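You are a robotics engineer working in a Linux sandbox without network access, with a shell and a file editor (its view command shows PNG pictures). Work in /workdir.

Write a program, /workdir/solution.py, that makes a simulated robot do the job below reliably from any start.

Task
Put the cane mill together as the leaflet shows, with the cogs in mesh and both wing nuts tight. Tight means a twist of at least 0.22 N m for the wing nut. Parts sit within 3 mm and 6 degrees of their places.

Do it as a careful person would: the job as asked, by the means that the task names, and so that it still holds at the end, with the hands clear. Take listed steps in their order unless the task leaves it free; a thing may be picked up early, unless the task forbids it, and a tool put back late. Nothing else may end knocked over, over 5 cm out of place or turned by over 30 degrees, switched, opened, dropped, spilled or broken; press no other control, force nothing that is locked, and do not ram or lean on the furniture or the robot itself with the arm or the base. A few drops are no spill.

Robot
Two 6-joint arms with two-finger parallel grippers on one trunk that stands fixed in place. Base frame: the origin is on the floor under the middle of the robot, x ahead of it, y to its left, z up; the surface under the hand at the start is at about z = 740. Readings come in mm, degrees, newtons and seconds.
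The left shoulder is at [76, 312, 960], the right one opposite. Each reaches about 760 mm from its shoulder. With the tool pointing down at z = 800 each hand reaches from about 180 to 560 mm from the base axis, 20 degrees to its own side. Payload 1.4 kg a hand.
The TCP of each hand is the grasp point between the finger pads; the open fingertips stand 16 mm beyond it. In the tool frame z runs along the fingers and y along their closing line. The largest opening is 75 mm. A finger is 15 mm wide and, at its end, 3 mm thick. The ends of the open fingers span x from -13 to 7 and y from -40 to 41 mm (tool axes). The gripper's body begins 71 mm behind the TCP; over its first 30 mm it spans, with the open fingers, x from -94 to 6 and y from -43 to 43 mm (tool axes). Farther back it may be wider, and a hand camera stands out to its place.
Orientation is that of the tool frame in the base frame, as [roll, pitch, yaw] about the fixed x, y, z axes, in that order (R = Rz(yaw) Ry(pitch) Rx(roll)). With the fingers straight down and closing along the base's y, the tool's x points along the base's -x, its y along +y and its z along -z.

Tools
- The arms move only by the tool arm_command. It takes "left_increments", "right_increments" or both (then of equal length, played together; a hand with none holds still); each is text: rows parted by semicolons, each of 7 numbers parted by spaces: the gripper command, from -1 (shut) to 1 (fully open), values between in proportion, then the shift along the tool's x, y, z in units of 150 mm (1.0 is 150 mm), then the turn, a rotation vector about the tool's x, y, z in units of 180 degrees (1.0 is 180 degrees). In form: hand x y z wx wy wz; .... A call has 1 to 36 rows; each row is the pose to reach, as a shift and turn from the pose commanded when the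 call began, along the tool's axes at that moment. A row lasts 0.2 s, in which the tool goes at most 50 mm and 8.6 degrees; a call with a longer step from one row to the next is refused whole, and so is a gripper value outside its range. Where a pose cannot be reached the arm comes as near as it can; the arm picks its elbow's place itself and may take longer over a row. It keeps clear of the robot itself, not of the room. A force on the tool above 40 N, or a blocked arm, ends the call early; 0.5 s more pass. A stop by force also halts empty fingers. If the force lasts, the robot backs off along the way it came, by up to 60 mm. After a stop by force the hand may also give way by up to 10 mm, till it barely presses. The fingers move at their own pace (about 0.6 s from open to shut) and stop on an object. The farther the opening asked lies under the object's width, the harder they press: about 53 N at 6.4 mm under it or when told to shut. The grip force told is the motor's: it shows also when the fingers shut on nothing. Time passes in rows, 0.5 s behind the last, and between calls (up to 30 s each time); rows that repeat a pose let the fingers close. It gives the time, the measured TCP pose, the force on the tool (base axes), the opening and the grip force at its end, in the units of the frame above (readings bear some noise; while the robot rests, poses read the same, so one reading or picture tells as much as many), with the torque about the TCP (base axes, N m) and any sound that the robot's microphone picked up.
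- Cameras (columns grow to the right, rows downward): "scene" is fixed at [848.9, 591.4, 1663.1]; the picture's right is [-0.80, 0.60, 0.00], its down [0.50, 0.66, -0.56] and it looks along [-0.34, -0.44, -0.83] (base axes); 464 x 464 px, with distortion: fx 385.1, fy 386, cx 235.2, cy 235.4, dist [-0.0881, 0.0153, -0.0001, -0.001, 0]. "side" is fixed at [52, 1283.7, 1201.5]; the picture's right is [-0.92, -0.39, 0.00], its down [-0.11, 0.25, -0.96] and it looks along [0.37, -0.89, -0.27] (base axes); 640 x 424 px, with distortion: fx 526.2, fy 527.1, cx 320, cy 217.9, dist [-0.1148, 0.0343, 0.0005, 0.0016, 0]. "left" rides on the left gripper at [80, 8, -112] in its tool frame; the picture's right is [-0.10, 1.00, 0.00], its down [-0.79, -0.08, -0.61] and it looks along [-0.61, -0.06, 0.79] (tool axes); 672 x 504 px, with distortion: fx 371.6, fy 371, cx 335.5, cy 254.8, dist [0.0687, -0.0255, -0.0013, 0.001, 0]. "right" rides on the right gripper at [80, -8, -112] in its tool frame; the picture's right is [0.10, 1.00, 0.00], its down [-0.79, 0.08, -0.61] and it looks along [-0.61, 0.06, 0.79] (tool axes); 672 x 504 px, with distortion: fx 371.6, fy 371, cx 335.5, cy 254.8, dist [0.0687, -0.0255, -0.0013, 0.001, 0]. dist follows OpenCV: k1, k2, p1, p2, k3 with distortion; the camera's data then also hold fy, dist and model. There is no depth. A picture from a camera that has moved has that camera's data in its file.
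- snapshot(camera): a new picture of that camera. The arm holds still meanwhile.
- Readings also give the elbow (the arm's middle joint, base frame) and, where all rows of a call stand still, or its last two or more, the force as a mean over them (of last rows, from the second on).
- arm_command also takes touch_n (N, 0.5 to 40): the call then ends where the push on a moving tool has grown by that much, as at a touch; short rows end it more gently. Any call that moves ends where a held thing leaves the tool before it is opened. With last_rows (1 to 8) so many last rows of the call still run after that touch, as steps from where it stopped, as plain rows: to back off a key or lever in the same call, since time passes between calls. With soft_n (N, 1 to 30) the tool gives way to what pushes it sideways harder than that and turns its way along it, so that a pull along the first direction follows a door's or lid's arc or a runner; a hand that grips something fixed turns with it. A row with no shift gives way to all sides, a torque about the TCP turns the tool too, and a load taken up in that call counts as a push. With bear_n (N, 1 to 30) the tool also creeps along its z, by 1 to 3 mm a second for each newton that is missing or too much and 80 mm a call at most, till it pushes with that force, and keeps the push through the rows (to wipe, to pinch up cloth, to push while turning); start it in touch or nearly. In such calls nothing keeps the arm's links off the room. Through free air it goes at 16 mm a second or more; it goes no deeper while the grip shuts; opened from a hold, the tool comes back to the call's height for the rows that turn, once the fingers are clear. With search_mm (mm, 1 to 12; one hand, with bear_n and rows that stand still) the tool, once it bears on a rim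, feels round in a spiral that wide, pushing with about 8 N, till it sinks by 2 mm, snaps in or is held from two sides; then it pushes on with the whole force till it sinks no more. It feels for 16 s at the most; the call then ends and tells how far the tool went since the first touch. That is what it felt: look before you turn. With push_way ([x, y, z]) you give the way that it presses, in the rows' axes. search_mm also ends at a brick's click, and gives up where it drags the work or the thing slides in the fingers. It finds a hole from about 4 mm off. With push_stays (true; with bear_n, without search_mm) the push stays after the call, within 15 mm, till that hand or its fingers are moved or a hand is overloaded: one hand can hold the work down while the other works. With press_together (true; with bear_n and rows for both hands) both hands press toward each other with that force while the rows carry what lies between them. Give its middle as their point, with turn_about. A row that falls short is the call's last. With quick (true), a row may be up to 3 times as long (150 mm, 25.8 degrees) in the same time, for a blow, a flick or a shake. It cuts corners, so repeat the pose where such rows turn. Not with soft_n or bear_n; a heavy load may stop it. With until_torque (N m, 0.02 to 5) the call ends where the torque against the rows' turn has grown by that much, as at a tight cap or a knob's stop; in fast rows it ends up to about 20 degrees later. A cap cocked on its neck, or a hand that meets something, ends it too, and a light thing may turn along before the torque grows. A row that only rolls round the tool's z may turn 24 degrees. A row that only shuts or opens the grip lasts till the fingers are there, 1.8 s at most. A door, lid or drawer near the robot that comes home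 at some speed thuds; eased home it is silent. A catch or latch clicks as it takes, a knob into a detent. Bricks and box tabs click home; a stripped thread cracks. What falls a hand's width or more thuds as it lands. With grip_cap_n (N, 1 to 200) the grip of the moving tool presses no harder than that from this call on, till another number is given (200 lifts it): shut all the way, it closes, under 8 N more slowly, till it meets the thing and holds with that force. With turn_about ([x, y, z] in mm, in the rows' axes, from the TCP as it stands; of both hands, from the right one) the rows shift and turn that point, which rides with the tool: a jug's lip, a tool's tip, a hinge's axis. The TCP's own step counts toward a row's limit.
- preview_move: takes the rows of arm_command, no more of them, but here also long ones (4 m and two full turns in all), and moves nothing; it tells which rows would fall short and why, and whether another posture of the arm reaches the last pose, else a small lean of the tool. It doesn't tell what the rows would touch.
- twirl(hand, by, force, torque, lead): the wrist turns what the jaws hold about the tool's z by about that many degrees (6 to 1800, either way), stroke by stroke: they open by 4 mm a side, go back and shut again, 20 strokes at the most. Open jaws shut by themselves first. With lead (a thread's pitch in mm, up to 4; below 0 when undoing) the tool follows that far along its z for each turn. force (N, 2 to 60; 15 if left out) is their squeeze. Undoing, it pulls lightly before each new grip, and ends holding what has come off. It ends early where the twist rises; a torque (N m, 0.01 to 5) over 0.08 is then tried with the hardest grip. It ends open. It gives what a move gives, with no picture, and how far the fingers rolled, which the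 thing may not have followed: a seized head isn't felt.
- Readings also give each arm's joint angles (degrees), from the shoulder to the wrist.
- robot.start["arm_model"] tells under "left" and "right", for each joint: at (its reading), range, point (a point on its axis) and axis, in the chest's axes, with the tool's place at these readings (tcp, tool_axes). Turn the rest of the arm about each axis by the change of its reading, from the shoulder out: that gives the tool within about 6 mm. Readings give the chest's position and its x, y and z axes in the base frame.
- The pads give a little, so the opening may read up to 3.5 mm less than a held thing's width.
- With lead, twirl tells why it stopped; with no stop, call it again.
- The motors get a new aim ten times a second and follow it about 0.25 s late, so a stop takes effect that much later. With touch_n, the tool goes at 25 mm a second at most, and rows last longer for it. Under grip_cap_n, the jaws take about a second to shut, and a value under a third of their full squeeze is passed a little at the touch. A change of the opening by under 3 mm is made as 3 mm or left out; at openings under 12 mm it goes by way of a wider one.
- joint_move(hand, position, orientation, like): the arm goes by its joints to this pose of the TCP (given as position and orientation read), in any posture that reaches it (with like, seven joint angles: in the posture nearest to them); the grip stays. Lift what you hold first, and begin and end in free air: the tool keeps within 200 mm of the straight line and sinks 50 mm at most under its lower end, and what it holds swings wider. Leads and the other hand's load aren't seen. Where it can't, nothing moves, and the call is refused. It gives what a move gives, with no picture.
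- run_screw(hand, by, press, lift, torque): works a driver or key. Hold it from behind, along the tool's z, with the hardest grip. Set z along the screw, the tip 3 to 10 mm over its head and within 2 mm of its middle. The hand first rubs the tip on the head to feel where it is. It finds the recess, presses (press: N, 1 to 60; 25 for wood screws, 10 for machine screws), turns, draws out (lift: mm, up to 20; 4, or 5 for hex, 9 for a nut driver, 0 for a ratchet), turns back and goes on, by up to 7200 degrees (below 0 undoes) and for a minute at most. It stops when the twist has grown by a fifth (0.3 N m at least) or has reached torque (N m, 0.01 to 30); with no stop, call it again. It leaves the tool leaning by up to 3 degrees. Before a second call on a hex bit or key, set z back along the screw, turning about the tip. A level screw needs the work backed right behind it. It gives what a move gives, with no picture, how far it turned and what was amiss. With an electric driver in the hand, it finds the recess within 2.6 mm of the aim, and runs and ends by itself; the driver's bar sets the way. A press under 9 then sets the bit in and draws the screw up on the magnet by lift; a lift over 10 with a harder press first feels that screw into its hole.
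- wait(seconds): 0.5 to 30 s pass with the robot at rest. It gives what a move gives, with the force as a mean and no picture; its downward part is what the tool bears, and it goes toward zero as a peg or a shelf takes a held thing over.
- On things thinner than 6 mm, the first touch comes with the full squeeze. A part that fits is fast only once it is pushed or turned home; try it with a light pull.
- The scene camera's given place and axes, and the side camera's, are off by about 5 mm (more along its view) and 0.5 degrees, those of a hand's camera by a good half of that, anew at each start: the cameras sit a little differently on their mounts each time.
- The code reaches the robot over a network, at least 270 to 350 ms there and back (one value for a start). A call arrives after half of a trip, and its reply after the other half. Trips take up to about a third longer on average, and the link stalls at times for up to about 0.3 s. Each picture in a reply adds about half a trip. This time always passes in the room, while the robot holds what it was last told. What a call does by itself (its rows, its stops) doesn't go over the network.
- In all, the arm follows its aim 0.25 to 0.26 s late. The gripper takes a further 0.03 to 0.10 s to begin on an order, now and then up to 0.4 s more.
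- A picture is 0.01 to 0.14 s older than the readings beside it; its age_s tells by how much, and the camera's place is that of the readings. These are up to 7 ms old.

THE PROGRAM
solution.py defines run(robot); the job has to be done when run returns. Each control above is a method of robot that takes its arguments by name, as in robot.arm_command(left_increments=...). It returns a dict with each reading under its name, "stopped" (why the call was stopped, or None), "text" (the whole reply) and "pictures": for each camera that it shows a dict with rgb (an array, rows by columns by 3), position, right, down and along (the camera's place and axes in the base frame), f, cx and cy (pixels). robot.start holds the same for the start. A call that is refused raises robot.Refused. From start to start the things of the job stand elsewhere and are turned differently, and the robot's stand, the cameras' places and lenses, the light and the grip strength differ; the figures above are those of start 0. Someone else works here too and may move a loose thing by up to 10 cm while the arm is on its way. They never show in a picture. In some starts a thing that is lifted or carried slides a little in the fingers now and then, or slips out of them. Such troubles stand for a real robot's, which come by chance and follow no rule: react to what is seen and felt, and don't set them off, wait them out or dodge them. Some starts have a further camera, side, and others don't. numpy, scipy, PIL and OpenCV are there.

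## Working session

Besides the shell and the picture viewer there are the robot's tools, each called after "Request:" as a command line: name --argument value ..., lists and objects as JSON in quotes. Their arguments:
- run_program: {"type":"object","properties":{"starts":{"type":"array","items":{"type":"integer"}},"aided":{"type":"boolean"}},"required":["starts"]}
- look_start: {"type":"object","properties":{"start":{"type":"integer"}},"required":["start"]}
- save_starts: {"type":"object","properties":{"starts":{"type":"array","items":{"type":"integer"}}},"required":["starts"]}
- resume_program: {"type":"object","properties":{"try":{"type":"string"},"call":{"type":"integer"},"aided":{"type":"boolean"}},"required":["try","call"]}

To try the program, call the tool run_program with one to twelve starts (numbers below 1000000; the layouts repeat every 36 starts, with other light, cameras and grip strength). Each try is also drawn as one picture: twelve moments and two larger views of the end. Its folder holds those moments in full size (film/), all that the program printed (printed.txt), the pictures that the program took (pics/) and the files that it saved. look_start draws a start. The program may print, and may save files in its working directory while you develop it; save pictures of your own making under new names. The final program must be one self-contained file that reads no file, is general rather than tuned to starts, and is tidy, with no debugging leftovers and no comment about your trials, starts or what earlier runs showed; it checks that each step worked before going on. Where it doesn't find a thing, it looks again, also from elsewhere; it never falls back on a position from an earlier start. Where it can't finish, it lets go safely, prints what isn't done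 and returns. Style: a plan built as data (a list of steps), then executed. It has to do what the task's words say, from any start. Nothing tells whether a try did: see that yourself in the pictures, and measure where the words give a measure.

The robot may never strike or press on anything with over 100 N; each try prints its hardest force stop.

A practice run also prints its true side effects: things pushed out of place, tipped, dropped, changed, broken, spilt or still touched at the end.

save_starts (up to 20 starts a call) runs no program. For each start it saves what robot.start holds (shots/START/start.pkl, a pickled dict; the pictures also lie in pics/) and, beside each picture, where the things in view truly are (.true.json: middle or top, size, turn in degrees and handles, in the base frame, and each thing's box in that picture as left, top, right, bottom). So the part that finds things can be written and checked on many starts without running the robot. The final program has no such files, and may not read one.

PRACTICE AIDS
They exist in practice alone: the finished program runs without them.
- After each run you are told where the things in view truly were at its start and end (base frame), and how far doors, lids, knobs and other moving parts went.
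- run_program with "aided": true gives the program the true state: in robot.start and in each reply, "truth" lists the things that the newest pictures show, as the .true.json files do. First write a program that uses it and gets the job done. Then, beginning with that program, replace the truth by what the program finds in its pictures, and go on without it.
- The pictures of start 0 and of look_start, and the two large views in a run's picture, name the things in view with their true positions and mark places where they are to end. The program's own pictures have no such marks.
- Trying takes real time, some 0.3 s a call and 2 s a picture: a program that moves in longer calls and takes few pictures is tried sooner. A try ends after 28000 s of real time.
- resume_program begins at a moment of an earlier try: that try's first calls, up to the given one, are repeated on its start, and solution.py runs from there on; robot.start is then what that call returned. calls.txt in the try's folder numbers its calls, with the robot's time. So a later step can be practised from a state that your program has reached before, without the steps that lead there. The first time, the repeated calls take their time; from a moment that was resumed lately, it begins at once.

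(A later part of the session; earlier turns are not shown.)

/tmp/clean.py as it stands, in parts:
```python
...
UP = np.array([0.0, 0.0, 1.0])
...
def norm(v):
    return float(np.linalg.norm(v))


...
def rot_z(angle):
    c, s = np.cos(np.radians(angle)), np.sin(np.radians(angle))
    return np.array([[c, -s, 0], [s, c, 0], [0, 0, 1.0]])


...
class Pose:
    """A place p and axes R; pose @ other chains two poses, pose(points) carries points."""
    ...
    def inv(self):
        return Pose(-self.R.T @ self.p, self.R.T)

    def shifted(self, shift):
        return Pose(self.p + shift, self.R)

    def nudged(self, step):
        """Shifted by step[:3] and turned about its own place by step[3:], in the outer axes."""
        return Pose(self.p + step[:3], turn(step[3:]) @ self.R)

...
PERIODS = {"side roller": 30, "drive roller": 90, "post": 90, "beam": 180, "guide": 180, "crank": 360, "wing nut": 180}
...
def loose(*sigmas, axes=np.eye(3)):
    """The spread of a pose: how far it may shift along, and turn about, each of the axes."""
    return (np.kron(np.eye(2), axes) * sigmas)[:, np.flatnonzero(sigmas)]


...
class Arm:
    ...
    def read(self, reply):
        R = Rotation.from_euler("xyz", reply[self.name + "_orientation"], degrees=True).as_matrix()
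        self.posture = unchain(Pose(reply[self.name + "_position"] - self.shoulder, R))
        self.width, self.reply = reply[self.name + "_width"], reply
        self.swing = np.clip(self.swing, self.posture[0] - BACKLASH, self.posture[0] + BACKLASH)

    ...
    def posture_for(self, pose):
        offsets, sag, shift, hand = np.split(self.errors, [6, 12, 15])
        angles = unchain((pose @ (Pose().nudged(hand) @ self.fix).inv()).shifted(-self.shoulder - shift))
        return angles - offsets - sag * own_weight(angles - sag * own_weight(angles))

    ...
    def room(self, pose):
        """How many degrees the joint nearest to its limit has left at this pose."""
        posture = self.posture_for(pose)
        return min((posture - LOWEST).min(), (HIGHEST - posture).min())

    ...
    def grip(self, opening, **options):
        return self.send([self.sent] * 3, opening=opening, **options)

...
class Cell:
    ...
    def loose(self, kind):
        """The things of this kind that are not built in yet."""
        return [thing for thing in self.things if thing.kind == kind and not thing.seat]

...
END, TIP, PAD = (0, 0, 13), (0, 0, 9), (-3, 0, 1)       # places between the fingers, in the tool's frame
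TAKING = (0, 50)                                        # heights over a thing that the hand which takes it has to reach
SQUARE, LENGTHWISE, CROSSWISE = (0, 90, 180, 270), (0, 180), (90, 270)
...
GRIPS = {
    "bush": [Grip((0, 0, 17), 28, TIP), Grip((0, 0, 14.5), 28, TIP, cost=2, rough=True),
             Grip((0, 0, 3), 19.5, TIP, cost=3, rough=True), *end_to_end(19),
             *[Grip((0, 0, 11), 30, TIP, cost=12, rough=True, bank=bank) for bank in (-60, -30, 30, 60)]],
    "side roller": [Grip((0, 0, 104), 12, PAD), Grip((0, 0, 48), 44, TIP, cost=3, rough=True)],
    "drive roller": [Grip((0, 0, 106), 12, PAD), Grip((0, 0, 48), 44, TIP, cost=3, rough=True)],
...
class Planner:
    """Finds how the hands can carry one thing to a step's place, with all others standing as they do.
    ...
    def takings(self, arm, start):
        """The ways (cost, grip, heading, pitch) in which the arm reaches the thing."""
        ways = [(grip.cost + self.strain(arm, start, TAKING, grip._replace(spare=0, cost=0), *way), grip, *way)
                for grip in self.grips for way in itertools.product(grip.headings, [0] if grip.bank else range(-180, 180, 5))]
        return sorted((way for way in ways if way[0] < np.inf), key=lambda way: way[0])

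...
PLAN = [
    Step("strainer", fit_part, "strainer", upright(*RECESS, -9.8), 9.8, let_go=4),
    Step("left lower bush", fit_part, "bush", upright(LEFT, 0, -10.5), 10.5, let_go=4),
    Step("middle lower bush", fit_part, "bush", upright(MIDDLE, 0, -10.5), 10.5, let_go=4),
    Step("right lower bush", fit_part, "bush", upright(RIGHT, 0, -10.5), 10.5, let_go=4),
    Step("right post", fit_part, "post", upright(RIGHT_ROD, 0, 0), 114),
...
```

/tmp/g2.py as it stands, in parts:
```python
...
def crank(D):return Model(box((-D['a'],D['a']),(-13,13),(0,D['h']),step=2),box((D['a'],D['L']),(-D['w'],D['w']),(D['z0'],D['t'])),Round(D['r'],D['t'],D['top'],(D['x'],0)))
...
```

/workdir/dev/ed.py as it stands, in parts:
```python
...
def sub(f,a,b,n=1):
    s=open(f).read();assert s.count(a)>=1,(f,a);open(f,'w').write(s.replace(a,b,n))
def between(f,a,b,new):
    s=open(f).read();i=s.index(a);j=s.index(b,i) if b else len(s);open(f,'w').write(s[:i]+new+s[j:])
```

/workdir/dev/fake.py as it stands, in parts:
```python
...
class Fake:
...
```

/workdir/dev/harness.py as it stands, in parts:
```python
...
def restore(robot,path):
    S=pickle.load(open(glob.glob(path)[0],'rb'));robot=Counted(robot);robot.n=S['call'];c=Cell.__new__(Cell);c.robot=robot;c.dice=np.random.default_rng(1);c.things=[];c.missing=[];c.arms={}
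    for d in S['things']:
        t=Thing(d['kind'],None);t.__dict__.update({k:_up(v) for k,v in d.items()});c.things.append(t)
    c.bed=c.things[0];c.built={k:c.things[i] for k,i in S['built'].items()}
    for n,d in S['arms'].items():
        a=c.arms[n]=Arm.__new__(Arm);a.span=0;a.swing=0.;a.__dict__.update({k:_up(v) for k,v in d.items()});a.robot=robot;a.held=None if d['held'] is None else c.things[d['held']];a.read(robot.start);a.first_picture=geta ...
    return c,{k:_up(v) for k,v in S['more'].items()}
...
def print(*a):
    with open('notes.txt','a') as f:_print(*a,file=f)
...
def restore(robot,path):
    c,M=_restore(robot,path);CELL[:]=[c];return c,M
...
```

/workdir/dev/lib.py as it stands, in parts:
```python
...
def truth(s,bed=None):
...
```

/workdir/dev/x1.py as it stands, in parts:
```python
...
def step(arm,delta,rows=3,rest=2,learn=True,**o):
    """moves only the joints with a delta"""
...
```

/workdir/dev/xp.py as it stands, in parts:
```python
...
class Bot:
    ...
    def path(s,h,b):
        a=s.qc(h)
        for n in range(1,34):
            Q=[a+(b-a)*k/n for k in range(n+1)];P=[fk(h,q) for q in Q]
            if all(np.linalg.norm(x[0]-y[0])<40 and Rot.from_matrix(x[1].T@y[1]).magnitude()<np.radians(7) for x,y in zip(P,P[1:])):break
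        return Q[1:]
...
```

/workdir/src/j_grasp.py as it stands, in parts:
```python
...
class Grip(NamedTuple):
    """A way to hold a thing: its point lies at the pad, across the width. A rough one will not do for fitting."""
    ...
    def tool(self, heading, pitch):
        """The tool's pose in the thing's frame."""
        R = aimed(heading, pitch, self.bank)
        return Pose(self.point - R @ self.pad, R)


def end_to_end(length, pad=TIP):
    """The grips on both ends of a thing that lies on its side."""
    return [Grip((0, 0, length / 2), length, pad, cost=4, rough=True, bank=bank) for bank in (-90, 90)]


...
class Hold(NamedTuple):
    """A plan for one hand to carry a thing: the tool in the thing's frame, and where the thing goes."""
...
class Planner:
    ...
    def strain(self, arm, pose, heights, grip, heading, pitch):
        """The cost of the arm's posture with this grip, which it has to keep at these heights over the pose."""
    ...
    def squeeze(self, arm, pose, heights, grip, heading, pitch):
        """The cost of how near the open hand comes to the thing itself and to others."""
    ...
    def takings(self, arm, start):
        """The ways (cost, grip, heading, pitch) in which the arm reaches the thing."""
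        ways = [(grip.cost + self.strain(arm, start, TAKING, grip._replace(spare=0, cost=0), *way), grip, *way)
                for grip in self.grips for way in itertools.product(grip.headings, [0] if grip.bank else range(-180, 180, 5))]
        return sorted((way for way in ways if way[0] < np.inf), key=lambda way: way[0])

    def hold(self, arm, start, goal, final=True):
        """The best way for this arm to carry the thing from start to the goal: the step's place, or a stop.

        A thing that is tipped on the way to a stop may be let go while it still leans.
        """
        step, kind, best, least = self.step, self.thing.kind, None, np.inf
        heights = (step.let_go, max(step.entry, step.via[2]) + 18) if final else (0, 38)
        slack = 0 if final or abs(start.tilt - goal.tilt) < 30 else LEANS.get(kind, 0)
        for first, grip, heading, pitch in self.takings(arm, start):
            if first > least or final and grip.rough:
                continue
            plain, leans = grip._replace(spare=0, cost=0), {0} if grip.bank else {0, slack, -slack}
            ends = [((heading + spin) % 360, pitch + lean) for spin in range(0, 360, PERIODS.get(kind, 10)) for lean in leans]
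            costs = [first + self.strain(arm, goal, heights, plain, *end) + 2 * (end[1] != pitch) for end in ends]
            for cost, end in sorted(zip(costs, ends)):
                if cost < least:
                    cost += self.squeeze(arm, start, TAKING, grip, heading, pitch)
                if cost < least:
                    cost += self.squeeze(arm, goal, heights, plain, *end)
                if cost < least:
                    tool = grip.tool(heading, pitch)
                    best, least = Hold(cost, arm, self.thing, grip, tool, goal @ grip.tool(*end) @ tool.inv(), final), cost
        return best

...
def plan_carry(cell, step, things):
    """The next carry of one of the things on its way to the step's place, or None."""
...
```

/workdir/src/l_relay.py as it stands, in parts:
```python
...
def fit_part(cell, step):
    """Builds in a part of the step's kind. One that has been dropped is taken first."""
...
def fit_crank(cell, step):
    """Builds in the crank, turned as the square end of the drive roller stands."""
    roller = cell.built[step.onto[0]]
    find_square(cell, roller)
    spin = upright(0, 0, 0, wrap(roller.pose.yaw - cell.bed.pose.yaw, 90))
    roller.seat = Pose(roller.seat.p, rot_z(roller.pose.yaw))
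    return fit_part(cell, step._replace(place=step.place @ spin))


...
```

View /workdir/dev/m0.png

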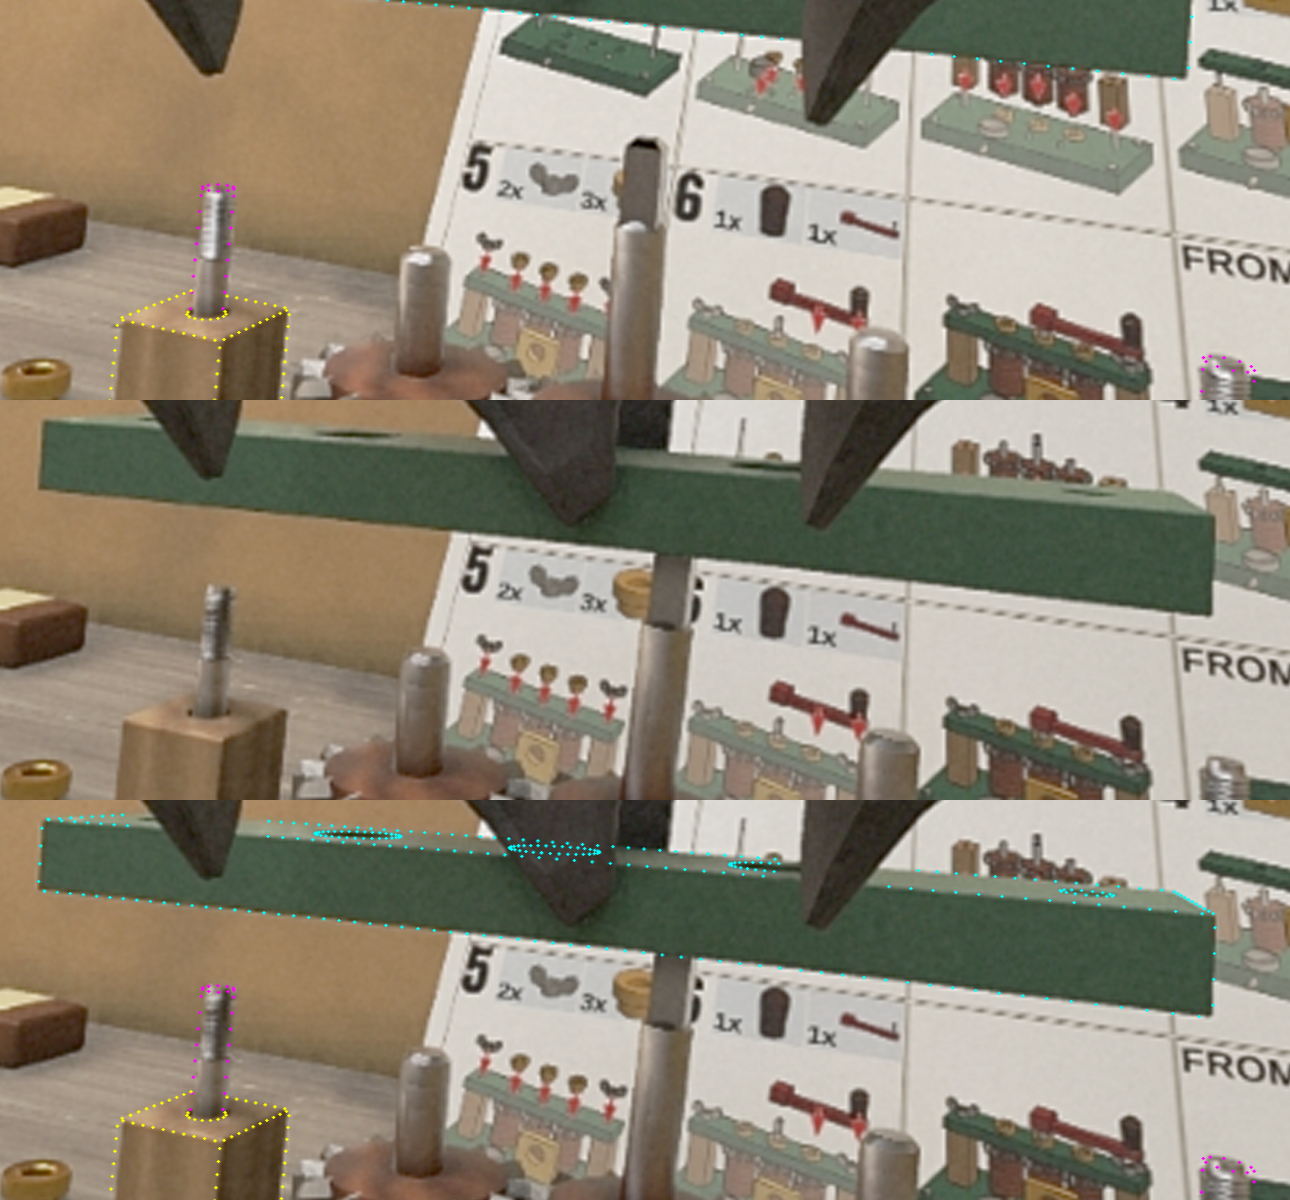

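```bash
cd /workdir/dev; cat t10.py; cat fake.py; cat ed.py; cat ../src/f_arm.py
```

```text
"""planner dry run for strays: t10.py 'step,step' n [seed]"""
from fake import *
import time,lib;lib.note=lambda *a:0
exec(open('x2.py').read())
lib.examine=lambda *a:True;Cell.go=lambda *a,**k:0;Arm.slide=lambda *a,**k:0
rng=np.random.default_rng(int(sys.argv[3]) if len(sys.argv)>3 else 0)
for name in sys.argv[1].split(','):
  for si,st in enumerate(STANCES[STEP[name].kind]):
    if si==0:continue
    for n in range(int(sys.argv[2])):
        s=int(rng.integers(36));c=Cell(Fake(s));c.bed=Thing('bed',upright(520,40,774,-90));c.things=[c.bed]+truth(s)+[Thing('wing nut',upright(330,-250-60*k,740,s*37+50*k)) for k in (0,1)];o=[];t0=time.time()
        try:
          for step in PLAN:
            if step.work not in(fit_part,fit_crank):continue
            t=c.loose(step.kind)[0]
            if step.name==name:break
            t.seat=t.pose=c.bed.pose@step.place
        except IndexError:continue
        home=t.pose.p[:2]
        for _ in range(200):
            u=rng.uniform()**2;p=home*(1-u)+u*vec(520,40)+rng.normal(0,30,2);t.pose=upright(*p,740,rng.uniform(0,360))@st
            if min(x.model.gaps(x.pose.inv()(t.pose(t.model.skin(5)))).min() for x in c.besides(t))>0:break
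        gap=min(x.model.gaps(x.pose.inv()(t.pose(t.model.skin(5)))).min() for x in c.besides(t))
        o.append('%s gap%.0f'%(t.pose.p[:2].round(),gap))
        for _ in range(6):
            h=plan_carry(c,step,[t])
            if not h:
                p0=t.pose.p;t1=time.time()
                try:shove(c,t)
                except Trouble as e:o.append('NONE '+str(e));break
                o.append('shove %s %.0fs'%((t.pose.p-p0)[:2].round(),time.time()-t1));continue
            z=(t.pose@h.tool).R;y=(h.goal@h.tool).R;hd=lambda R:np.degrees(np.arctan2(-R[0,1],R[1,1]));pi=lambda R:np.degrees(np.arcsin(-R[2,0]))
            o.append('g%s%s p%.0f>%.0f h%.0f>%.0f c%.0f %s'%([(g.point,g.width,g.pad,g.bank) for g in GRIPS[t.kind]].index((h.grip.point,h.grip.width,h.grip.pad,h.grip.bank))+100*(h.grip.spare<8),h.arm.name[0],pi(z),pi(y),hd(z),hd(y),h.cost,'DONE' if h.final else 'T%.0f'%h.goal.tilt))
            if h.final:break
            g=h.goal;S=min(STANCES[t.kind],key=lambda S:abs(S.tilt-g.tilt)+100*(t.kind=='bush' and 60<S.tilt<80))
            if abs(S.tilt-g.tilt)>3:
                ax=np.cross(UP,g.R[:,2]);g=g.turned_about(g(t.model.middle),turn(ax/norm(ax)*(S.tilt-g.tilt)));g=g.shifted(UP*(740-g(t.model.corners)[:,2].min()))
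            t.pose=g
        print(name,'T%.0f'%st.tilt,s,'%.0fs'%(time.time()-t0),' | '.join(o),flush=True)
"""a kinematic stand-in for the robot, for dry runs"""
from lib import *
class Fake:
    class Refused(Exception):pass
    def __init__(s,n):
        s.start=pickle.load(open(f'/workdir/shots/{n}/start.pkl','rb'));s.r=dict(s.start);s.rows=0;s.calls=0
        s.cmd={h:Pose(s.r[h+'_position'],Rotation.from_euler('xyz',s.r[h+'_orientation'],degrees=True).as_matrix()) for h in('left','right')}
    def arm_command(s,**a):
        for h in s.cmd:
            if h+'_increments' in a:
                rows=np.array([r.split() for r in a[h+'_increments'].split(';')],float);s.rows+=len(rows);s.calls+=1
                P=[Pose(r[1:4]*150,turn(r[4:]*180)) for r in rows]
                for x,y in zip([Pose()]+P,P):
                    d=y.minus(x)/(3 if a.get('quick') else 1);assert norm(d[:3])<50 and norm(d[3:])<8.6
                s.cmd[h]=s.cmd[h]@P[-1];s.r[h+'_position']=list(s.cmd[h].p);s.r[h+'_orientation']=Rotation.from_matrix(s.cmd[h].R).as_euler('xyz',degrees=True);s.r[h+'_width']=(rows[-1,0]+1)*37.5
        s.r.update(stopped=None,text='');return dict(s.r)
    def snapshot(s,camera): return dict(s.r)

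    def joint_move(s,hand,position,orientation,like):
        s.cmd[hand]=Pose(position,Rotation.from_euler('xyz',orientation,degrees=True).as_matrix());s.r[hand+'_position']=position;s.r[hand+'_orientation']=orientation;return dict(s.r)
import os;os.chdir('/workdir')
def sub(f,a,b,n=1):
    s=open(f).read();assert s.count(a)>=1,(f,a);open(f,'w').write(s.replace(a,b,n))
def between(f,a,b,new):
    s=open(f).read();i=s.index(a);j=s.index(b,i) if b else len(s);open(f,'w').write(s[:i]+new+s[j:])
# ------------------------------------------------------------------------------------ an arm
# A posture is the six angles that move, counted so that both arms share one chain of links.

LINKS = np.array([[(0, 0, 0), (0, 0, 1)], [(20, 0, 0), (0, 1, 0)], [(0, 0, 264), (0, 1, 0)],
                  [(-60, 0, 245), (0, 1, 0)], [(0, 0, 73.9), (1, 0, 0)], [(0, 0, 0), (0, 0, 1)]])
FLANGE = vec(44, 0, 166.4)
LOWEST, HIGHEST = vec(-100, -80, 32, -83, -83, -113), vec(100, 112, 168, 83, 83, 113)
STIFFNESS = np.radians([80, 80, 80, 10, 10, 10])            # N m per degree
FRICTION = vec(0.3, 1.18, 0.8, 0.64, 0.64, 0.6)             # degrees that a joint trails its command
SHOULDER, WRIST_JOINTS = vec(0, 1, 0, 0, 0, 0), vec(0, 0, 0, 1, 1, 1)
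# A dying shake of the wrist, which leaves its joints where they are told to be in spite of friction.
SHAKE = np.outer([1, -0.92, 0.85, -0.77, 0.69, -0.62, 0.54, -0.39, 0], [0, 0, 0, 2.5, 1.85, 1.85])
BACKLASH = 0.11                                             # degrees that the first joint lags behind its reading
PLAY = vec(0.07, 0.05, 0.05, 0.08, 0.1, 0.1)                # degrees that no calibration explains
# An arm's errors: joint offsets, sag per N m, shift of the shoulder, shift and turn of the hand.
USUAL_ERRORS = vec(*[0] * 6, 0, 0.1, 0.1, 0.3, 0.3, 0, *[0] * 9)
ERROR_SIZES = vec(*[2.0] * 6, 0.01, 0.06, 0.06, 0.2, 0.2, 0.1, 2, 2, 2, 1.2, 1.2, 1.5, 0.2, 0.2, 0.2)


def chain(posture):
    """The joints' places and axes and the tool's pose, counted from the shoulder."""
    place, R, places, axes = np.zeros(3), np.eye(3), [], []
    for angle, (link, axis) in zip(posture, LINKS):
        place = place + R @ link
        places.append(place)
        axes.append(R @ axis)
        R = R @ turn(axis * angle)
    return np.array(places), np.array(axes), Pose(place + R @ FLANGE, R)


def unchain(pose):
    """The posture that puts the tool at this pose; the elbow stays straight if it is too far."""
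    wrist = pose.p - pose.R @ FLANGE
    swing = np.degrees(np.arctan2(wrist[1], wrist[0]))
    R = rot_z(-swing) @ pose.R
    lean, dip = np.degrees([np.arcsin(np.clip(-R[1, 2], -1, 1)), np.arctan2(R[0, 2], R[2, 2]) % (2 * np.pi)])
    roll = Pose(R=rot_x(-lean) @ rot_y(-dip) @ R).yaw
    out, _, up = vec(norm(wrist[:2]), 0, wrist[2]) - LINKS[1, 0] - rot_y(dip) @ LINKS[4, 0]
    upper, lower = norm(LINKS[2, 0]), norm(LINKS[3, 0])
    bend = np.arccos(np.clip((out ** 2 + up ** 2 - upper ** 2 - lower ** 2) / (2 * upper * lower), -1, 1))
    shoulder = np.degrees(np.arctan2(out, up) - np.arctan2(lower * np.sin(bend), upper + lower * np.cos(bend)))
    elbow = np.degrees(bend - np.arctan2(*LINKS[3, 0, ::2]))
    return vec(swing, shoulder, elbow, dip - shoulder - elbow, lean, roll)


def lever_rates(places, axes, point):
    """The point's shift per radian of each joint, which is also its torque per newton."""
    return np.cross(axes, point - places).T


def own_weight(posture):
    """The torques that the arm's weight puts on its joints."""
    places, axes, tool = chain(posture)
    torques = np.zeros(6)
    for point, weight, joints in ((places[2], 10, 2), (places[3], 8, 3), (tool((-40, 0, -115)), 12, 6)):
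        levers = point - places[:joints]
        torques[:joints] -= weight * (axes[:joints, 0] * levers[:, 1] - axes[:joints, 1] * levers[:, 0]) / 1000
    return torques


@functools.lru_cache(8000)
def aimed(heading, pitch, bank=0):
    """The tool's axes with the fingers leaning by pitch toward the heading; without bank, they close level."""
    return rot_z(heading) @ rot_x(bank) @ rot_y(-pitch) @ np.diag([-1.0, 1, -1])


def eased(count):
    return 0.5 - 0.5 * np.cos(np.pi * np.arange(1, count + 1) / count)


class Trouble(Exception):
    """Something did not go as planned."""


class Lost(Trouble):
    """A thing is not where it was believed to be."""

    def __init__(self, thing, how):
        super().__init__(f"the {thing.kind} {how}")
        self.thing = thing


class Push(NamedTuple):
    """A force (N, base axes) at a point in the tool's frame, and a twist (N m) about the vertical."""
    force: np.ndarray = np.zeros(3)
    point: np.ndarray = np.zeros(3)
    twist: float = 0.0


class Arm:
    """One arm: where its hand truly is, and commands that make up for its soft, sticky joints."""

    def __init__(self, robot, name):
        self.robot, self.name, self.side = robot, name, 1 if name == "left" else -1
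        self.shoulder = np.round(robot.start["chest position"]) + vec(60, 300 * self.side, 0)
        self.errors, self.fix = USUAL_ERRORS.copy(), Pose()
        self.bias, self.band, self.ways = vec(0, -0.2, -0.1, -0.1, 0, 0), FRICTION.copy(), np.zeros(6)
        self.opening, self.strain, self.swing = 75.0, np.zeros(6), 0.0
        self.held, self.grasp, self.span, self.watching = None, None, 0.0, False
        self.read(robot.start)
        self.sent = self.posture.copy()
        self.first_picture = robot.start["pictures"][name]
        self.mount = chain(self.posture)[2].shifted(self.shoulder).inv() @ View(self.first_picture).pose

    def read(self, reply):
        R = Rotation.from_euler("xyz", reply[self.name + "_orientation"], degrees=True).as_matrix()
        self.posture = unchain(Pose(reply[self.name + "_position"] - self.shoulder, R))
        self.width, self.reply = reply[self.name + "_width"], reply
        self.swing = np.clip(self.swing, self.posture[0] - BACKLASH, self.posture[0] + BACKLASH)

    def check_load(self):
        if self.held and self.width < 0.6 * self.span:
            thing, self.held = self.held, None
            thing.pose = self.tool @ self.grasp
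            raise Lost(thing, "has slipped out of the fingers")

    def tool_at(self, posture, errors=None):
        """The hand's true pose when the joints read this posture."""
        offsets, sag, shift, hand = np.split(self.errors if errors is None else errors, [6, 12, 15])
        tool = chain(posture + offsets + sag * own_weight(posture + offsets))[2]
        return tool.shifted(self.shoulder + shift) @ Pose().nudged(hand) @ self.fix

    def posture_for(self, pose):
        offsets, sag, shift, hand = np.split(self.errors, [6, 12, 15])
        angles = unchain((pose @ (Pose().nudged(hand) @ self.fix).inv()).shifted(-self.shoulder - shift))
        return angles - offsets - sag * own_weight(angles - sag * own_weight(angles))

    @property
    def stand(self):
        """The posture, with the first joint where its backlash has left it."""
        return np.r_[self.swing, self.posture[1:]]

    @property
    def tool(self):
        return self.tool_at(self.stand)

    def room(self, pose):
        """How many degrees the joint nearest to its limit has left at this pose."""
        posture = self.posture_for(pose)
        return min((posture - LOWEST).min(), (HIGHEST - posture).min())

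    def give(self, posture, push):
        """How many degrees the joints give under the held thing's weight and a push."""
        places, axes, tool = chain(posture)
        torques = push.force @ lever_rates(places, axes, tool(push.point)) / 1000 + push.twist * axes[:, 2]
        if self.held:
            middle = tool(self.grasp(self.held.model.middle))
            torques += WEIGHTS.get(self.held.kind, 0.0) * lever_rates(places, axes, middle)[2] / 1000
        return torques / STIFFNESS

    def send(self, commands, opening=None, **options):
        """Plays postures as rows, adding rows where a step is too long. Returns why it stopped."""
        self.opening = self.opening if opening is None else opening
        rows, last = [], self.sent
        for command in commands:
            step = chain(command)[2].minus(chain(last)[2]) / (3 if options.get("quick") else 1)
            rows += list(np.linspace(last, command, 2 + int(max(norm(step[:3]) / 46, norm(step[3:]) / 8)))[1:])
            last = command
        for first in range(0, len(rows), 36):
            origin, lines = chain(self.sent)[2].inv(), []
            for row in rows[first:first + 36]:
                step = origin @ chain(row)[2]
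                numbers = self.opening / 37.5 - 1, *step.p / 150, *turn_of(step.R) / 180
                lines.append(" ".join(f"{number:.6f}" for number in numbers))
            reply = self.robot.arm_command(**{self.name + "_increments": ";".join(lines)}, **options)
            self.read(reply)
            self.sent = rows[first:first + 36][-1]
            broken_off = reply["stopped"] or "bear_n" in options or "out of reach" in reply["text"]
            if broken_off:
                self.get_in_step()
            self.check_load()
            if broken_off:
                return reply["stopped"] or "it fell short"
        return None

    def get_in_step(self):
        """Commands the pose in which the arm stands, after a call that has left its command unknown."""
        self.ways, self.strain = np.zeros(6), self.give(self.posture, Push())
        self.sent = np.clip(self.posture + self.bias + self.strain, LOWEST - 5, HIGHEST)
        pose = chain(self.sent)[2].shifted(self.shoulder)
        with contextlib.suppress(self.robot.Refused):
            self.read(self.robot.joint_move(
                hand=self.name, position=list(pose.p), like=self.reply[self.name + "_joint angles"],
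                orientation=list(Rotation.from_matrix(pose.R).as_euler("xyz", degrees=True))))

    def leads(self, posture, ways):
        """How far the commands have to be ahead of joints that move these ways; load adds friction."""
        return self.bias + ways * self.band * (1 + 0.075 * (own_weight(posture)[1] - 8.5) * SHOULDER)

    def follow(self, postures, push=Push(), learn=True, rest=1, **options):
        """Goes through the postures, leading each joint by its friction and by the push."""
        commands, last, moved = [], self.posture, np.zeros(6)
        lead = np.clip(self.sent - last - self.strain, self.leads(last, -1), self.leads(last, 1))
        fading = self.strain - self.give(last, push)
        for count, posture in enumerate(postures):
            self.strain = self.give(posture, push) + fading * max(0.0, 1 - (count + 1) / min(len(postures), 5))
            going = np.abs(posture - last) > 0.03
            ways = np.where(going, np.sign(posture - last), self.ways)
            lead = np.where(going, self.leads(posture, ways), lead)
            moved = np.where(ways == self.ways, moved, 0) + np.abs(posture - last) * going
            last, self.ways = np.where(going, posture, last), ways
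            commands.append(last + lead + self.strain)
            if abs(posture[0] - postures[-1][0]) > 3 * BACKLASH:
                self.swing = posture[0]
        stopped = self.send(commands + commands[-1:] * rest, **options)
        if learn and not stopped:
            self.learn(moved > 1.0)
        return stopped

    def learn(self, moved):
        """Takes note of how far the joints that have just moved trail their commands."""
        surprise = self.sent - self.strain - self.posture - self.leads(self.posture, self.ways)
        if (np.abs(surprise) > self.band + 1.5).any():
            return self.get_in_step()
        surprise = np.clip(surprise, -0.5, 0.5) * moved
        self.bias = np.clip(self.bias + 0.25 * surprise, -0.7 * FRICTION, 0.5 * FRICTION)
        self.band = np.clip(self.band + 0.2 * surprise * self.ways, 0.65 * FRICTION, 1.4 * FRICTION)

    def travel(self, corners, pace=1.0, **options):
        """Goes by the joints from corner to corner, slowing down at each."""
        postures, last = [], self.posture
        for corner in corners:
            poses = [chain(posture)[2] for posture in np.linspace(last, corner, 5)]
            steps = [b.minus(a) for a, b in zip(poses, poses[1:])]
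            length = 4 * max(max(norm(step[:3]) / 42, norm(step[3:]) / 7.5) for step in steps)
            postures += [last + share * (corner - last) for share in eased(2 + int(1.5 * length / pace))]
            last = corner
        return self.follow(postures, **options)

    def line(self, start, goal, speed):
        """The postures of a straight move at about this many mm a second."""
        step = goal.minus(start)
        count = 1 + int(max(norm(step[:3]), 3 * norm(step[3:])) / (0.2 * speed) + 0.7)
        return [self.posture_for(start.nudged(share * step)) for share in eased(count)]

    def slide(self, goal, speed=60.0, **options):
        return self.follow(self.line(self.tool_at(self.posture), goal, speed), **options)

    def arc(self, start, pivot, angle, pace):
        """The postures in which the hand goes round an upright axis at about so many degrees a second."""
        count = 2 + int(abs(angle) / (0.2 * pace))
        shares = (eased(count) + np.arange(1, count + 1) / count) / 2
        return [self.posture_for(start.turned_about(pivot, rot_z(share * angle))) for share in shares]

    def rates(self, point):
        """Per degree of each joint, the shift of a point in the tool's frame and the turn about the vertical."""
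        places, axes, tool = chain(self.posture + self.errors[:6])
        return np.vstack([np.radians(lever_rates(places, axes, tool(point))), axes[:, 2]])

    def aim(self, point, goal, within, spin_within=None):
        """Turns the wrist alone until the shoulder alone would lower the tool's point to where it is in the goal pose.

        With spin_within, it also brings the tool's turn about the vertical to that of the goal.
        """
        extra, joints = np.zeros(6), [1, 3, 4] + [5] * bool(spin_within)
        for _ in range(3):
            rates, turns = self.rates(point), np.zeros(6)
            miss = np.r_[goal(point) - self.tool(point), goal.minus(self.tool)[5]]
            turns[joints] = np.linalg.solve(rates[:len(joints), joints], miss[:len(joints)])
            miss -= rates[:, 1] * miss[2] / rates[2, 1]
            if norm(miss[:2]) < within and abs(miss[3]) < (spin_within or np.inf):
                break
            moving = WRIST_JOINTS * (np.abs(turns) > vec(0, 0, 0, 0.12 * within, 0.17 * within, 0.4 * (spin_within or 1)))
            wanted = self.posture + moving * np.clip(turns, -3, 3)
            self.send(wanted + self.bias + self.strain + moving * (extra + np.sign(turns) * SHAKE))
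            extra += 0.5 * moving * np.clip(wanted - self.posture, -0.5, 0.5)
            self.ways = np.zeros(6)

    def sink(self, point, height, speed=12.0, free=False):
        """Takes the tool's point to this height by the shoulder alone; free says that it will touch nothing."""
        drop = height - self.tool(point)[2]
        angle = drop / self.rates(point)[2, 1]
        again, self.ways = (self.ways == np.sign(angle) * SHOULDER).all(), np.sign(angle) * SHOULDER
        first = self.sent if again else self.posture + self.leads(self.posture, self.ways) + self.strain
        self.send([first + share * angle * SHOULDER for share in np.linspace(0, 1, 2 + int(abs(drop) / (0.2 * speed)))])
        self.learn(SHOULDER * free)

    def press(self, push):
        """Builds up this push where the hand stands."""
        more = self.give(self.posture, push) - self.strain
        self.strain = self.strain + more
        return self.send([self.sent + share * more for share in (0.25, 0.5, 0.75, 1, 1)])

    def slacken(self, opening=None):
        """Takes all force out of the command, so that no joint moves when the fingers let go."""
        self.ways, self.strain = np.zeros(6), self.give(self.posture, Push())
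        return self.send([self.posture + self.bias + self.strain] * 3, opening=opening)

    def grip(self, opening, **options):
        return self.send([self.sent] * 3, opening=opening, **options)

    def snapshot(self):
        view = View(self.robot.snapshot(camera=self.name)["pictures"][self.name])
        view.pose = self.tool @ self.mount
        view.screens = [(hand_model(round(self.width)), self.mount.inv(), 1.5)]
        return view

    def correct(self, view):
        """Takes the hand to be where its fitted view says."""
        self.fix = Pose()
        self.fix = self.tool.inv() @ view.pose @ self.mount.inv()

    def find_mount(self):
        """Fits the camera's place on the hand to the outline of the fingers in its first picture."""
        view, hand, found = View(self.first_picture), Thing("hand", Pose(), finger_outline(self.width)), []
        for shift in itertools.product((0, -4, 4), (0, -3, 3), (0, -7, 7)):
            view.pose = self.mount @ Pose(shift)
            fit([view], [hand], [], {view: loose(3, 3, 4, 0.1, 0.1, 0.1)}, (8, 6, 4, 3, 2, 1.5, 1, 1))
            found.append((edge_support([view], hand, [])[0] - 0.003 * norm(view.pose.p - self.mount.p), view.pose))
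        self.mount = best_of(found)[1]

    def balls(self, posture, opening, load=None):
        """Balls that cover the hand, what it holds (points in the tool's frame) and the forearm."""
        places = chain(posture + self.errors[:6] + self.errors[6:12] * own_weight(posture))[0]
        hand = hand_balls(2 * round(opening / 2), self.side)
        if load is not None:
            hand = np.vstack([hand, np.c_[load, np.zeros(len(load))]])
        links = np.r_[np.linspace(places[2], places[3], 10), np.linspace(places[3], places[4], 4)]
        centres = np.vstack([self.tool_at(posture)(hand[:, :3]), links + self.shoulder])
        return centres, np.r_[hand[:, 3], np.full(len(links), 48)]

    def load(self):
        """Points that cover the held thing, in the tool's frame."""
        return self.grasp(self.held.model.skin(7)) if self.held else None

    def limbs(self, posture=None):
        """The hand, wrist and forearm as things that stand in the other arm's way and view."""
        posture = self.posture if posture is None else posture
        tool, (places, axes, _) = self.tool_at(posture), chain(posture + self.errors[:6])
        along = (places[3] - places[2]) / norm(places[3] - places[2])
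        forearm = Pose(places[2] + self.shoulder, np.array([np.cross(axes[2], along), axes[2], along]).T)
        return [Thing("arm", tool, hand_model(round(self.width))), Thing("arm", tool, WRIST),
                Thing("arm", forearm, FOREARM)]

    def facing(self, point, distance, pitch, swing):
        """The pose in which the camera has the point in the part of its picture that the fingers leave free."""
        R = aimed(np.degrees(np.arctan2(*(point - self.shoulder)[1::-1])) + swing, pitch)
        return Pose(point - R @ self.mount((0, -0.36 * distance, distance)), R)
```

```bash
cd /workdir/dev; python3 - <<'E'
from ed import *
sub('src/j_grasp.py','''        return Pose(self.point - R @ self.pad, R)
''','''        return Pose(self.point - R @ self.pad, R)

    @functools.lru_cache(None)
    def spun(self, angle):
        """The bare grip, as it lies once the thing has been turned about its axis by this angle."""
        return self._replace(point=tuple(np.round(rot_z(angle) @ self.point, 3) + 0.0), spare=0, cost=0)
''')
sub('src/j_grasp.py','grip._replace(spare=0, cost=0), *way), grip, *way)','grip.spun(0), *way), grip, *way)')
between('src/j_grasp.py','            plain, leans = grip._replace','            for cost, end in sorted','''            ends = [(grip.spun(spin), (heading + spin) % 360, pitch + lean)
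                    for spin in range(0, 360, PERIODS.get(kind, 10)) for lean in ({0} if grip.bank else {0, slack, -slack})]
            costs = [first + self.strain(arm, goal, heights, *end) + 2 * (end[2] != pitch) for end in ends]
''')
sub('src/j_grasp.py','self.squeeze(arm, goal, heights, plain, *end)','self.squeeze(arm, goal, heights, *end)')
sub('src/j_grasp.py','''                    tool = grip.tool(heading, pitch)
                    best, least = Hold(cost, arm, self.thing, grip, tool, goal @ grip.tool(*end) @ tool.inv(), final), cost''','''                    tool = grip.tool(heading, pitch)
                    best, least = Hold(cost, arm, self.thing, grip, tool, goal @ Grip.tool(*end) @ tool.inv(), final), cost''')
sub('src/l_relay.py','''    return fit_part(cell, step._replace(place=step.place @ spin))''','''    crank = fit_part(cell, step._replace(place=step.place @ spin))
    crank.seat = cell.bed.pose @ step.place
    return crank''')
E
cat > t12.py <<'E'
"""planner dry run from a checkpoint: t12.py RUN cp step [n]"""
from fake import *
import time,lib,json;lib.note=lambda *a:0
G=lib.__dict__;exec(open('harness.py').read().split('def say')[0].split('_send,_snap')[0],G);exec('class Counted'+open('harness.py').read().split('class Counted')[1].split('def dump')[0]+'def say'+open('harness.py').read().split('def say')[1].split('_print=print')[0],G)
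STEP={s.name:s for s in PLAN}
def cellat(run,cp):return lib.restore(Fake(0),f'/workdir/runs/{run}/cp_{cp}.pkl')[0]
def show(h):
    if not h:return 'NONE'
    t=h.thing;z=(t.pose@h.tool).R;y=(h.goal@h.tool).R;hd=lambda R:np.degrees(np.arctan2(-R[0,1],R[1,1]));pi=lambda R:np.degrees(np.arcsin(-R[2,0]))
    return '%s%s %s p%.0f>%.0f h%.0f>%.0f c%.1f %s'%(h.grip.point,'tight'*(h.grip.spare<8),h.arm.name[0],pi(z),pi(y),hd(z),hd(y),h.cost,'DONE' if h.final else 'to %s %.0f'%(h.goal.p[:2].round(),h.goal.yaw))
def dry(c,step,rng,t=None):
    o=[];t=t or c.loose(step.kind)[0];p0=t.pose
    for k in range(6):
        h=plan_carry(c,step,[t]);o.append(show(h))
        if not h or h.final:break
        t.pose=h.goal.nudged(np.r_[rng.normal(0,2.5,2),0,0,0,rng.normal(0,.5)])
    t.pose=p0;return ' | '.join(o)
if __name__=='__main__':
    c=cellat(sys.argv[1],sys.argv[2]);rng=np.random.default_rng(0)
    for n in range(int(sys.argv[4]) if len(sys.argv)>4 else 1):t0=time.time();print(dry(c,STEP[sys.argv[3]],rng),'%.0fs'%(time.time()-t0),flush=True)
E
for s in 114 135 113; do python3 t12.py 031_start$s guide beam 3; done; python3 t12.py 031_start127 right_post_square guide
```

```text
(-15, 0, 11) r p50>50 h6>90 c21.3 DONE 3s
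(-15, 0, 11) r p50>50 h6>90 c21.3 DONE 3s
(-15, 0, 11) r p50>50 h6>90 c21.3 DONE 3s
(0, 0, 11) r p20>20 h5>92 c22.4 to [370.  40.] 92 | (15, 0, 11) l p45>45 h-88>-88 c17.9 DONE 7s
(0, 0, 11) r p20>20 h5>92 c22.4 to [370.  40.] 92 | (15, 0, 11) l p45>45 h-88>-88 c17.9 DONE 7s
(0, 0, 11) r p20>20 h5>92 c22.4 to [370.  40.] 92 | (15, 0, 11) l p45>45 h-88>-88 c17.9 DONE 8s
(-15, 0, 11) r p45>45 h-1>88 c15.2 DONE 4s
(-15, 0, 11) r p45>45 h-1>88 c15.2 DONE 4s
(-15, 0, 11) r p45>45 h-1>88 c15.2 DONE 3s
NONE 4s
```

```bash
cd /workdir/dev; cat > /tmp/a1.py <<'E'
import sys;sys.path.insert(0,'/workdir/dev');import os;os.chdir('/workdir/dev')
from t12 import *
for run in ('031_start114','031_start135','031_start113','031_start124','028_start49'):
    c=cellat(run,'guide');st=STEP['beam'];t=c.loose('beam')[0];P=Planner(c,t,st);print(run,c.bed.pose.p,[(x.pose.p.round(),round(x.pose.yaw)) for x in c.things if x.kind=='leaflet'])
    for a in c.arms.values():
        print(a.name,a.errors[:6])
        for x in (0,15,-15):
          for h in (0,180):
            g=Grip((x,0,11),44,TIP,LENGTHWISE).spun(0)
            o=[(p,P.strain(a,P.place,(0,74),g,h,p)) for p in range(10,65,5)];o=[(p,s,P.squeeze(a,P.place,(0,74),g,h,p)) for p,s in o if s<np.inf]
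            if o:print('  ',x,h,' '.join('%d:%.1f+%.1f'%k for k in o))
E
python3 /tmp/a1.py
```

```text
031_start114 [532.14  37.97 774.  ] [(array([689., -42., 740.]), -89)]
left [-1.04 -0.67 -1.01 -3.01 -2.07  1.39]
   0 0 45:9.2+inf 50:7.9+inf 55:11.0+inf 60:14.6+inf
   15 0 45:11.6+inf 50:8.0+inf 55:11.0+inf 60:14.4+inf
   -15 0 45:8.4+0.6 50:7.9+0.6 55:11.1+0.4 60:14.7+0.4
right [-0.81 -0.47 -0.61 -1.92 -0.85  1.94]
   0 180 50:15.1+inf 55:11.2+inf 60:14.1+inf
   15 180 50:9.4+0.6 55:10.9+0.6 60:14.1+0.5
   -15 180 55:11.7+inf 60:14.1+inf
031_start135 [538.22  53.96 774.  ] [(array([761.,  11., 740.]), -83)]
left [ 1.44 -0.88 -0.3  -2.6  -1.26 -1.75]
   0 0 45:8.6+inf 50:7.8+inf 55:10.9+inf 60:14.5+inf
   15 0 45:10.0+inf 50:7.9+inf 55:10.9+inf 60:14.4+inf
   -15 0 40:18.1+0.6 45:8.0+0.7 50:7.7+0.6 55:11.0+0.6 60:14.6+0.5
right [ 1.18 -0.16 -1.78 -5.27 -0.1   1.5 ]
   0 180 60:15.0+inf
   15 180 55:14.7+0.5 60:14.8+0.5
   -15 180 60:15.5+inf
031_start113 [525.61  24.08 774.  ] [(array([730., 106., 740.]), -82)]
left [-1.52 -0.92 -0.77 -2.73  0.57 -2.02]
   0 0 45:9.0+inf 50:7.9+inf 55:11.0+inf 60:14.5+inf
   15 0 45:11.0+inf 50:8.0+inf 55:11.0+inf 60:14.4+inf
   -15 0 45:8.3+0.5 50:7.8+0.6 55:11.0+0.6 60:14.6+0.5
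right [-1.69 -0.14 -0.25  1.69  1.29  0.2 ]
   0 180 45:7.6+inf 50:7.0+inf 55:10.2+inf 60:13.8+inf
   15 180 40:12.2+0.6 45:7.0+0.6 50:6.9+0.6 55:10.3+0.6 60:13.9+0.5
   -15 180 45:9.4+inf 50:7.2+inf 55:10.3+inf 60:13.7+inf
031_start124 [509.44  41.47 774.  ] [(array([728., 139., 740.]), -95)]
left [-1.19 -1.09  0.32  1.29 -2.61 -0.02]
   0 0 35:8.1+0.5 40:6.7+0.5 45:6.7+inf 50:7.1+inf 55:10.7+inf 60:14.5+inf
   15 0 35:13.3+0.6 40:7.0+inf 45:6.7+inf 50:7.0+inf 55:10.6+inf 60:14.4+inf
   -15 0 35:7.0+0.6 40:6.6+0.6 45:6.8+0.7 50:7.2+0.6 55:10.8+0.7 60:14.7+0.6
right [-0.61 -0.29 -0.01  2.34 -1.18 -0.09]
   0 180 45:8.8+inf 50:7.2+inf 55:10.3+inf 60:13.7+inf
   15 180 45:7.5+0.6 50:7.1+0.6 55:10.3+0.6 60:13.8+0.5
   -15 180 50:7.5+inf 55:10.4+inf 60:13.7+inf
028_start49 [519.24  42.38 774.  ] [(array([878.,  98., 740.]), 92)]
left [ 0.11 -0.82 -0.27  0.19 -0.76 -1.91]
   0 0 40:7.4+0.7 45:7.0+inf 50:7.2+inf 55:10.7+inf 60:14.5+inf
   15 0 40:8.4+inf 45:7.1+inf 50:7.2+inf 55:10.6+inf 60:14.4+inf
   -15 0 35:9.5+0.7 40:7.0+0.7 45:7.0+0.8 50:7.3+0.7 55:10.8+0.6 60:14.6+0.5
right [-0.89 -0.64  0.2  -0.1  -1.93  1.62]
   0 180 50:7.7+inf 55:10.5+inf 60:13.8+inf
   15 180 45:9.3+0.7 50:7.4+0.7 55:10.5+0.6 60:13.8+0.6
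   -15 180 50:8.5+inf 55:10.6+inf 60:13.8+inf
```

```bash
cd /workdir/dev; cat > /tmp/a2.py <<'E'
import sys;sys.path.insert(0,'/workdir/dev');import os;os.chdir('/workdir/dev')
from t12 import *
c=cellat('031_start127','right_post_square');st=STEP['guide'];t=c.loose('guide')[0];P=Planner(c,t,st);print(c.bed.pose.p,t.pose.p,t.pose.yaw)
a=c.arms['right'];print(a.errors[:6],a.shoulder)
for w in P.takings(a,t.pose):print(round(w[0],1),w[1].point,w[1].width,w[1].spare,w[2:],P.squeeze(a,t.pose,TAKING,*w[1:]))
g=GRIPS['guide'][0]
for p in range(30,90,5):
    for h in (90,270):
      T=t.pose@g.tool(h,p)
      if T.R[0,2]>0:print(p,a.posture_for(T).round(),a.room(T).round(1),a.room(T.shifted(UP*50)).round(1))
for s in range(36):
    print(s,[(x.kind,x.pose.p[:2].round(),round(x.pose.yaw),round(norm(x.pose.p[:2]-(60,300*np.sign(x.pose.p[1]))))) for x in truth(s) if norm(x.pose.p[:2]-(60,300*np.sign(x.pose.p[1])))>665])
E
python3 /tmp/a2.py; awk '/ guide$/{p=1} p' ../runs/031_start127/notes.txt | head -30
```

```text
[522.29  37.04 774.  ] [ 771.88 -299.34  737.47] 74.27653048259276
[ 0.36 -0.55 -0.28 -0.64  1.96 -1.  ] [  60. -300.  960.]
16.5 (0, 0, 48) 66 8.0 (270, 65) inf
17.2 (0, 3, 45) 66 8.0 (270, 60) inf
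18.6 (0, 3, 45) 66 8.0 (270, 65) inf
18.9 (0, 0, 48) 66 8.0 (270, 70) inf
19.1 (0, -3, 45) 66 8.0 (270, 65) inf
21.6 (0, 3, 45) 66 8.0 (270, 70) inf
21.8 (0, -3, 45) 66 8.0 (270, 70) inf
24.5 (0, 0, 48) 66 4.0 (270, 65) inf
25.2 (0, 3, 45) 66 4.0 (270, 60) inf
26.3 (0, -3, 45) 66 8.0 (270, 60) inf
26.6 (0, 3, 45) 66 4.0 (270, 65) inf
26.9 (0, 0, 48) 66 4.0 (270, 70) inf
27.1 (0, -3, 45) 66 4.0 (270, 65) inf
29.6 (0, 3, 45) 66 4.0 (270, 70) inf
29.8 (0, -3, 45) 66 4.0 (270, 70) inf
34.3 (0, -3, 45) 66 4.0 (270, 60) inf
30 [ 1. 85. 13. 52.  7. 15.] -18.5 -18.5
35 [ 1. 85. 13. 46.  8. 15.] -18.5 -18.5
40 [ 2. 86. 13. 41.  9. 14.] -18.5 -18.5
45 [ 2. 87. 13. 35. 11. 13.] -18.5 -18.5
50 [ 2. 89. 13. 28. 12. 12.] -18.6 -18.6
55 [ 3. 90. 13. 22. 13. 11.] -18.6 -18.6
60 [ 3. 84. 31.  6. 14. 10.] -1.1 -1.5
65 [ 3. 80. 43. -8. 16.  9.] 11.0 12.2
70 [  4.  79.  50. -18.  16.   7.] 17.9 20.2
75 [  4.  79.  54. -28.  17.   6.] 22.2 25.5
80 [  4.  80.  57. -37.  18.   4.] 24.5 28.8
85 [  4.  83.  57. -45.  18.   2.] 25.1 30.5
0 [('bush', array([724., 419.]), -62, 675)]
1 []
2 []
3 [('guide', array([ 731., -269.]), -89, 672)]
4 []
5 []
6 []
7 []
8 []
9 [('bush', array([740., 399.]), -123, 687)]
10 [('bush', array([736., 381.]), -77, 681)]
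11 []
12 []
13 []
14 [('guide', array([ 725., -324.]), -58, 665)]
15 []
16 []
17 [('bush', array([748., 383.]), -83, 693)]
18 [('guide', array([ 721., -217.]), -50, 666)]
19 [('guide', array([ 773., -292.]), -104, 713)]
20 [('bush', array([729., 377.]), -101, 673), ('post', array([705., 483.]), -86, 670)]
21 []
22 []
23 []
24 []
25 []
26 [('bush', array([746., 234.]), -53, 689)]
27 []
28 []
29 []
30 []
31 []
32 [('guide', array([ 741., -302.]), -58, 681)]
33 []
34 []
35 [('bush', array([738., 417.]), -76, 688)]
    289 713 guide
guide: the guide lies so that no hand gets at it
    289 713 guide
    293 729 examined guide 1.3 [ 774.8 -298.3  733.4] 1.1 [-0.  0.  1.] 126.8 1.0 126.8 1.0 126.8 1.0 126.6 1.0 113.2 179.0 18.2 179.0 53.6 179.0
guide: the guide lies so that no hand gets at it
    293 729 guide
    297 756 examined guide 1.3 [ 775.3 -297.9  733.4] 1.2 [-0.  0.  1.] 125.5 1.0 125.5 1.0 125.4 1.0 125.4 1.0 112.5 179.0 22.2 179.0 40.2 179.0
guide: the guide lies so that no hand gets at it
    297 756 guide
    301 783 examined guide 1.3 [ 775.8 -297.6  733.1] 1.1 [-0.  0.  1.] 125.3 1.0 125.2 1.0 125.2 1.0 125.1 1.0 111.0 179.0 14.9 179.0 49.8 179.0
guide: the guide lies so that no hand gets at it
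    301 783 guide
    305 810 examined guide 1.3 [ 776.6 -298.8  736.4] 1.7 [-0.  0.  1.] 123.8 2.0 123.8 2.0 123.8 2.0 123.8 2.0 110.3 178.0 22.0 178.0 43.3 179.0
guide: the guide lies so that no hand gets at it
    305 810 guide
    309 838 examined guide 1.3 [ 774.6 -298.4  734.2] 1.3 [-0.  0.  1.] 126.0 1.0 126.0 1.0 120.4 1.0 120.4 1.0 111.6 179.0 21.1 178.0 38.8 179.0
guide: the guide lies so that no hand gets at it
    309 838 guide
    313 862 examined guide 1.3 [ 776.2 -297.5  734.8] 1.1 [-0.  0.  1.] 125.5 1.0 125.5 1.0 125.5 1.0 119.6 1.0 111.6 179.0 21.2 178.0 42.4 179.0
guide: the guide lies so that no hand gets at it
TROUBLE the step 'guide' keeps failing 313
real 1701 cpu 261 MB 315
```

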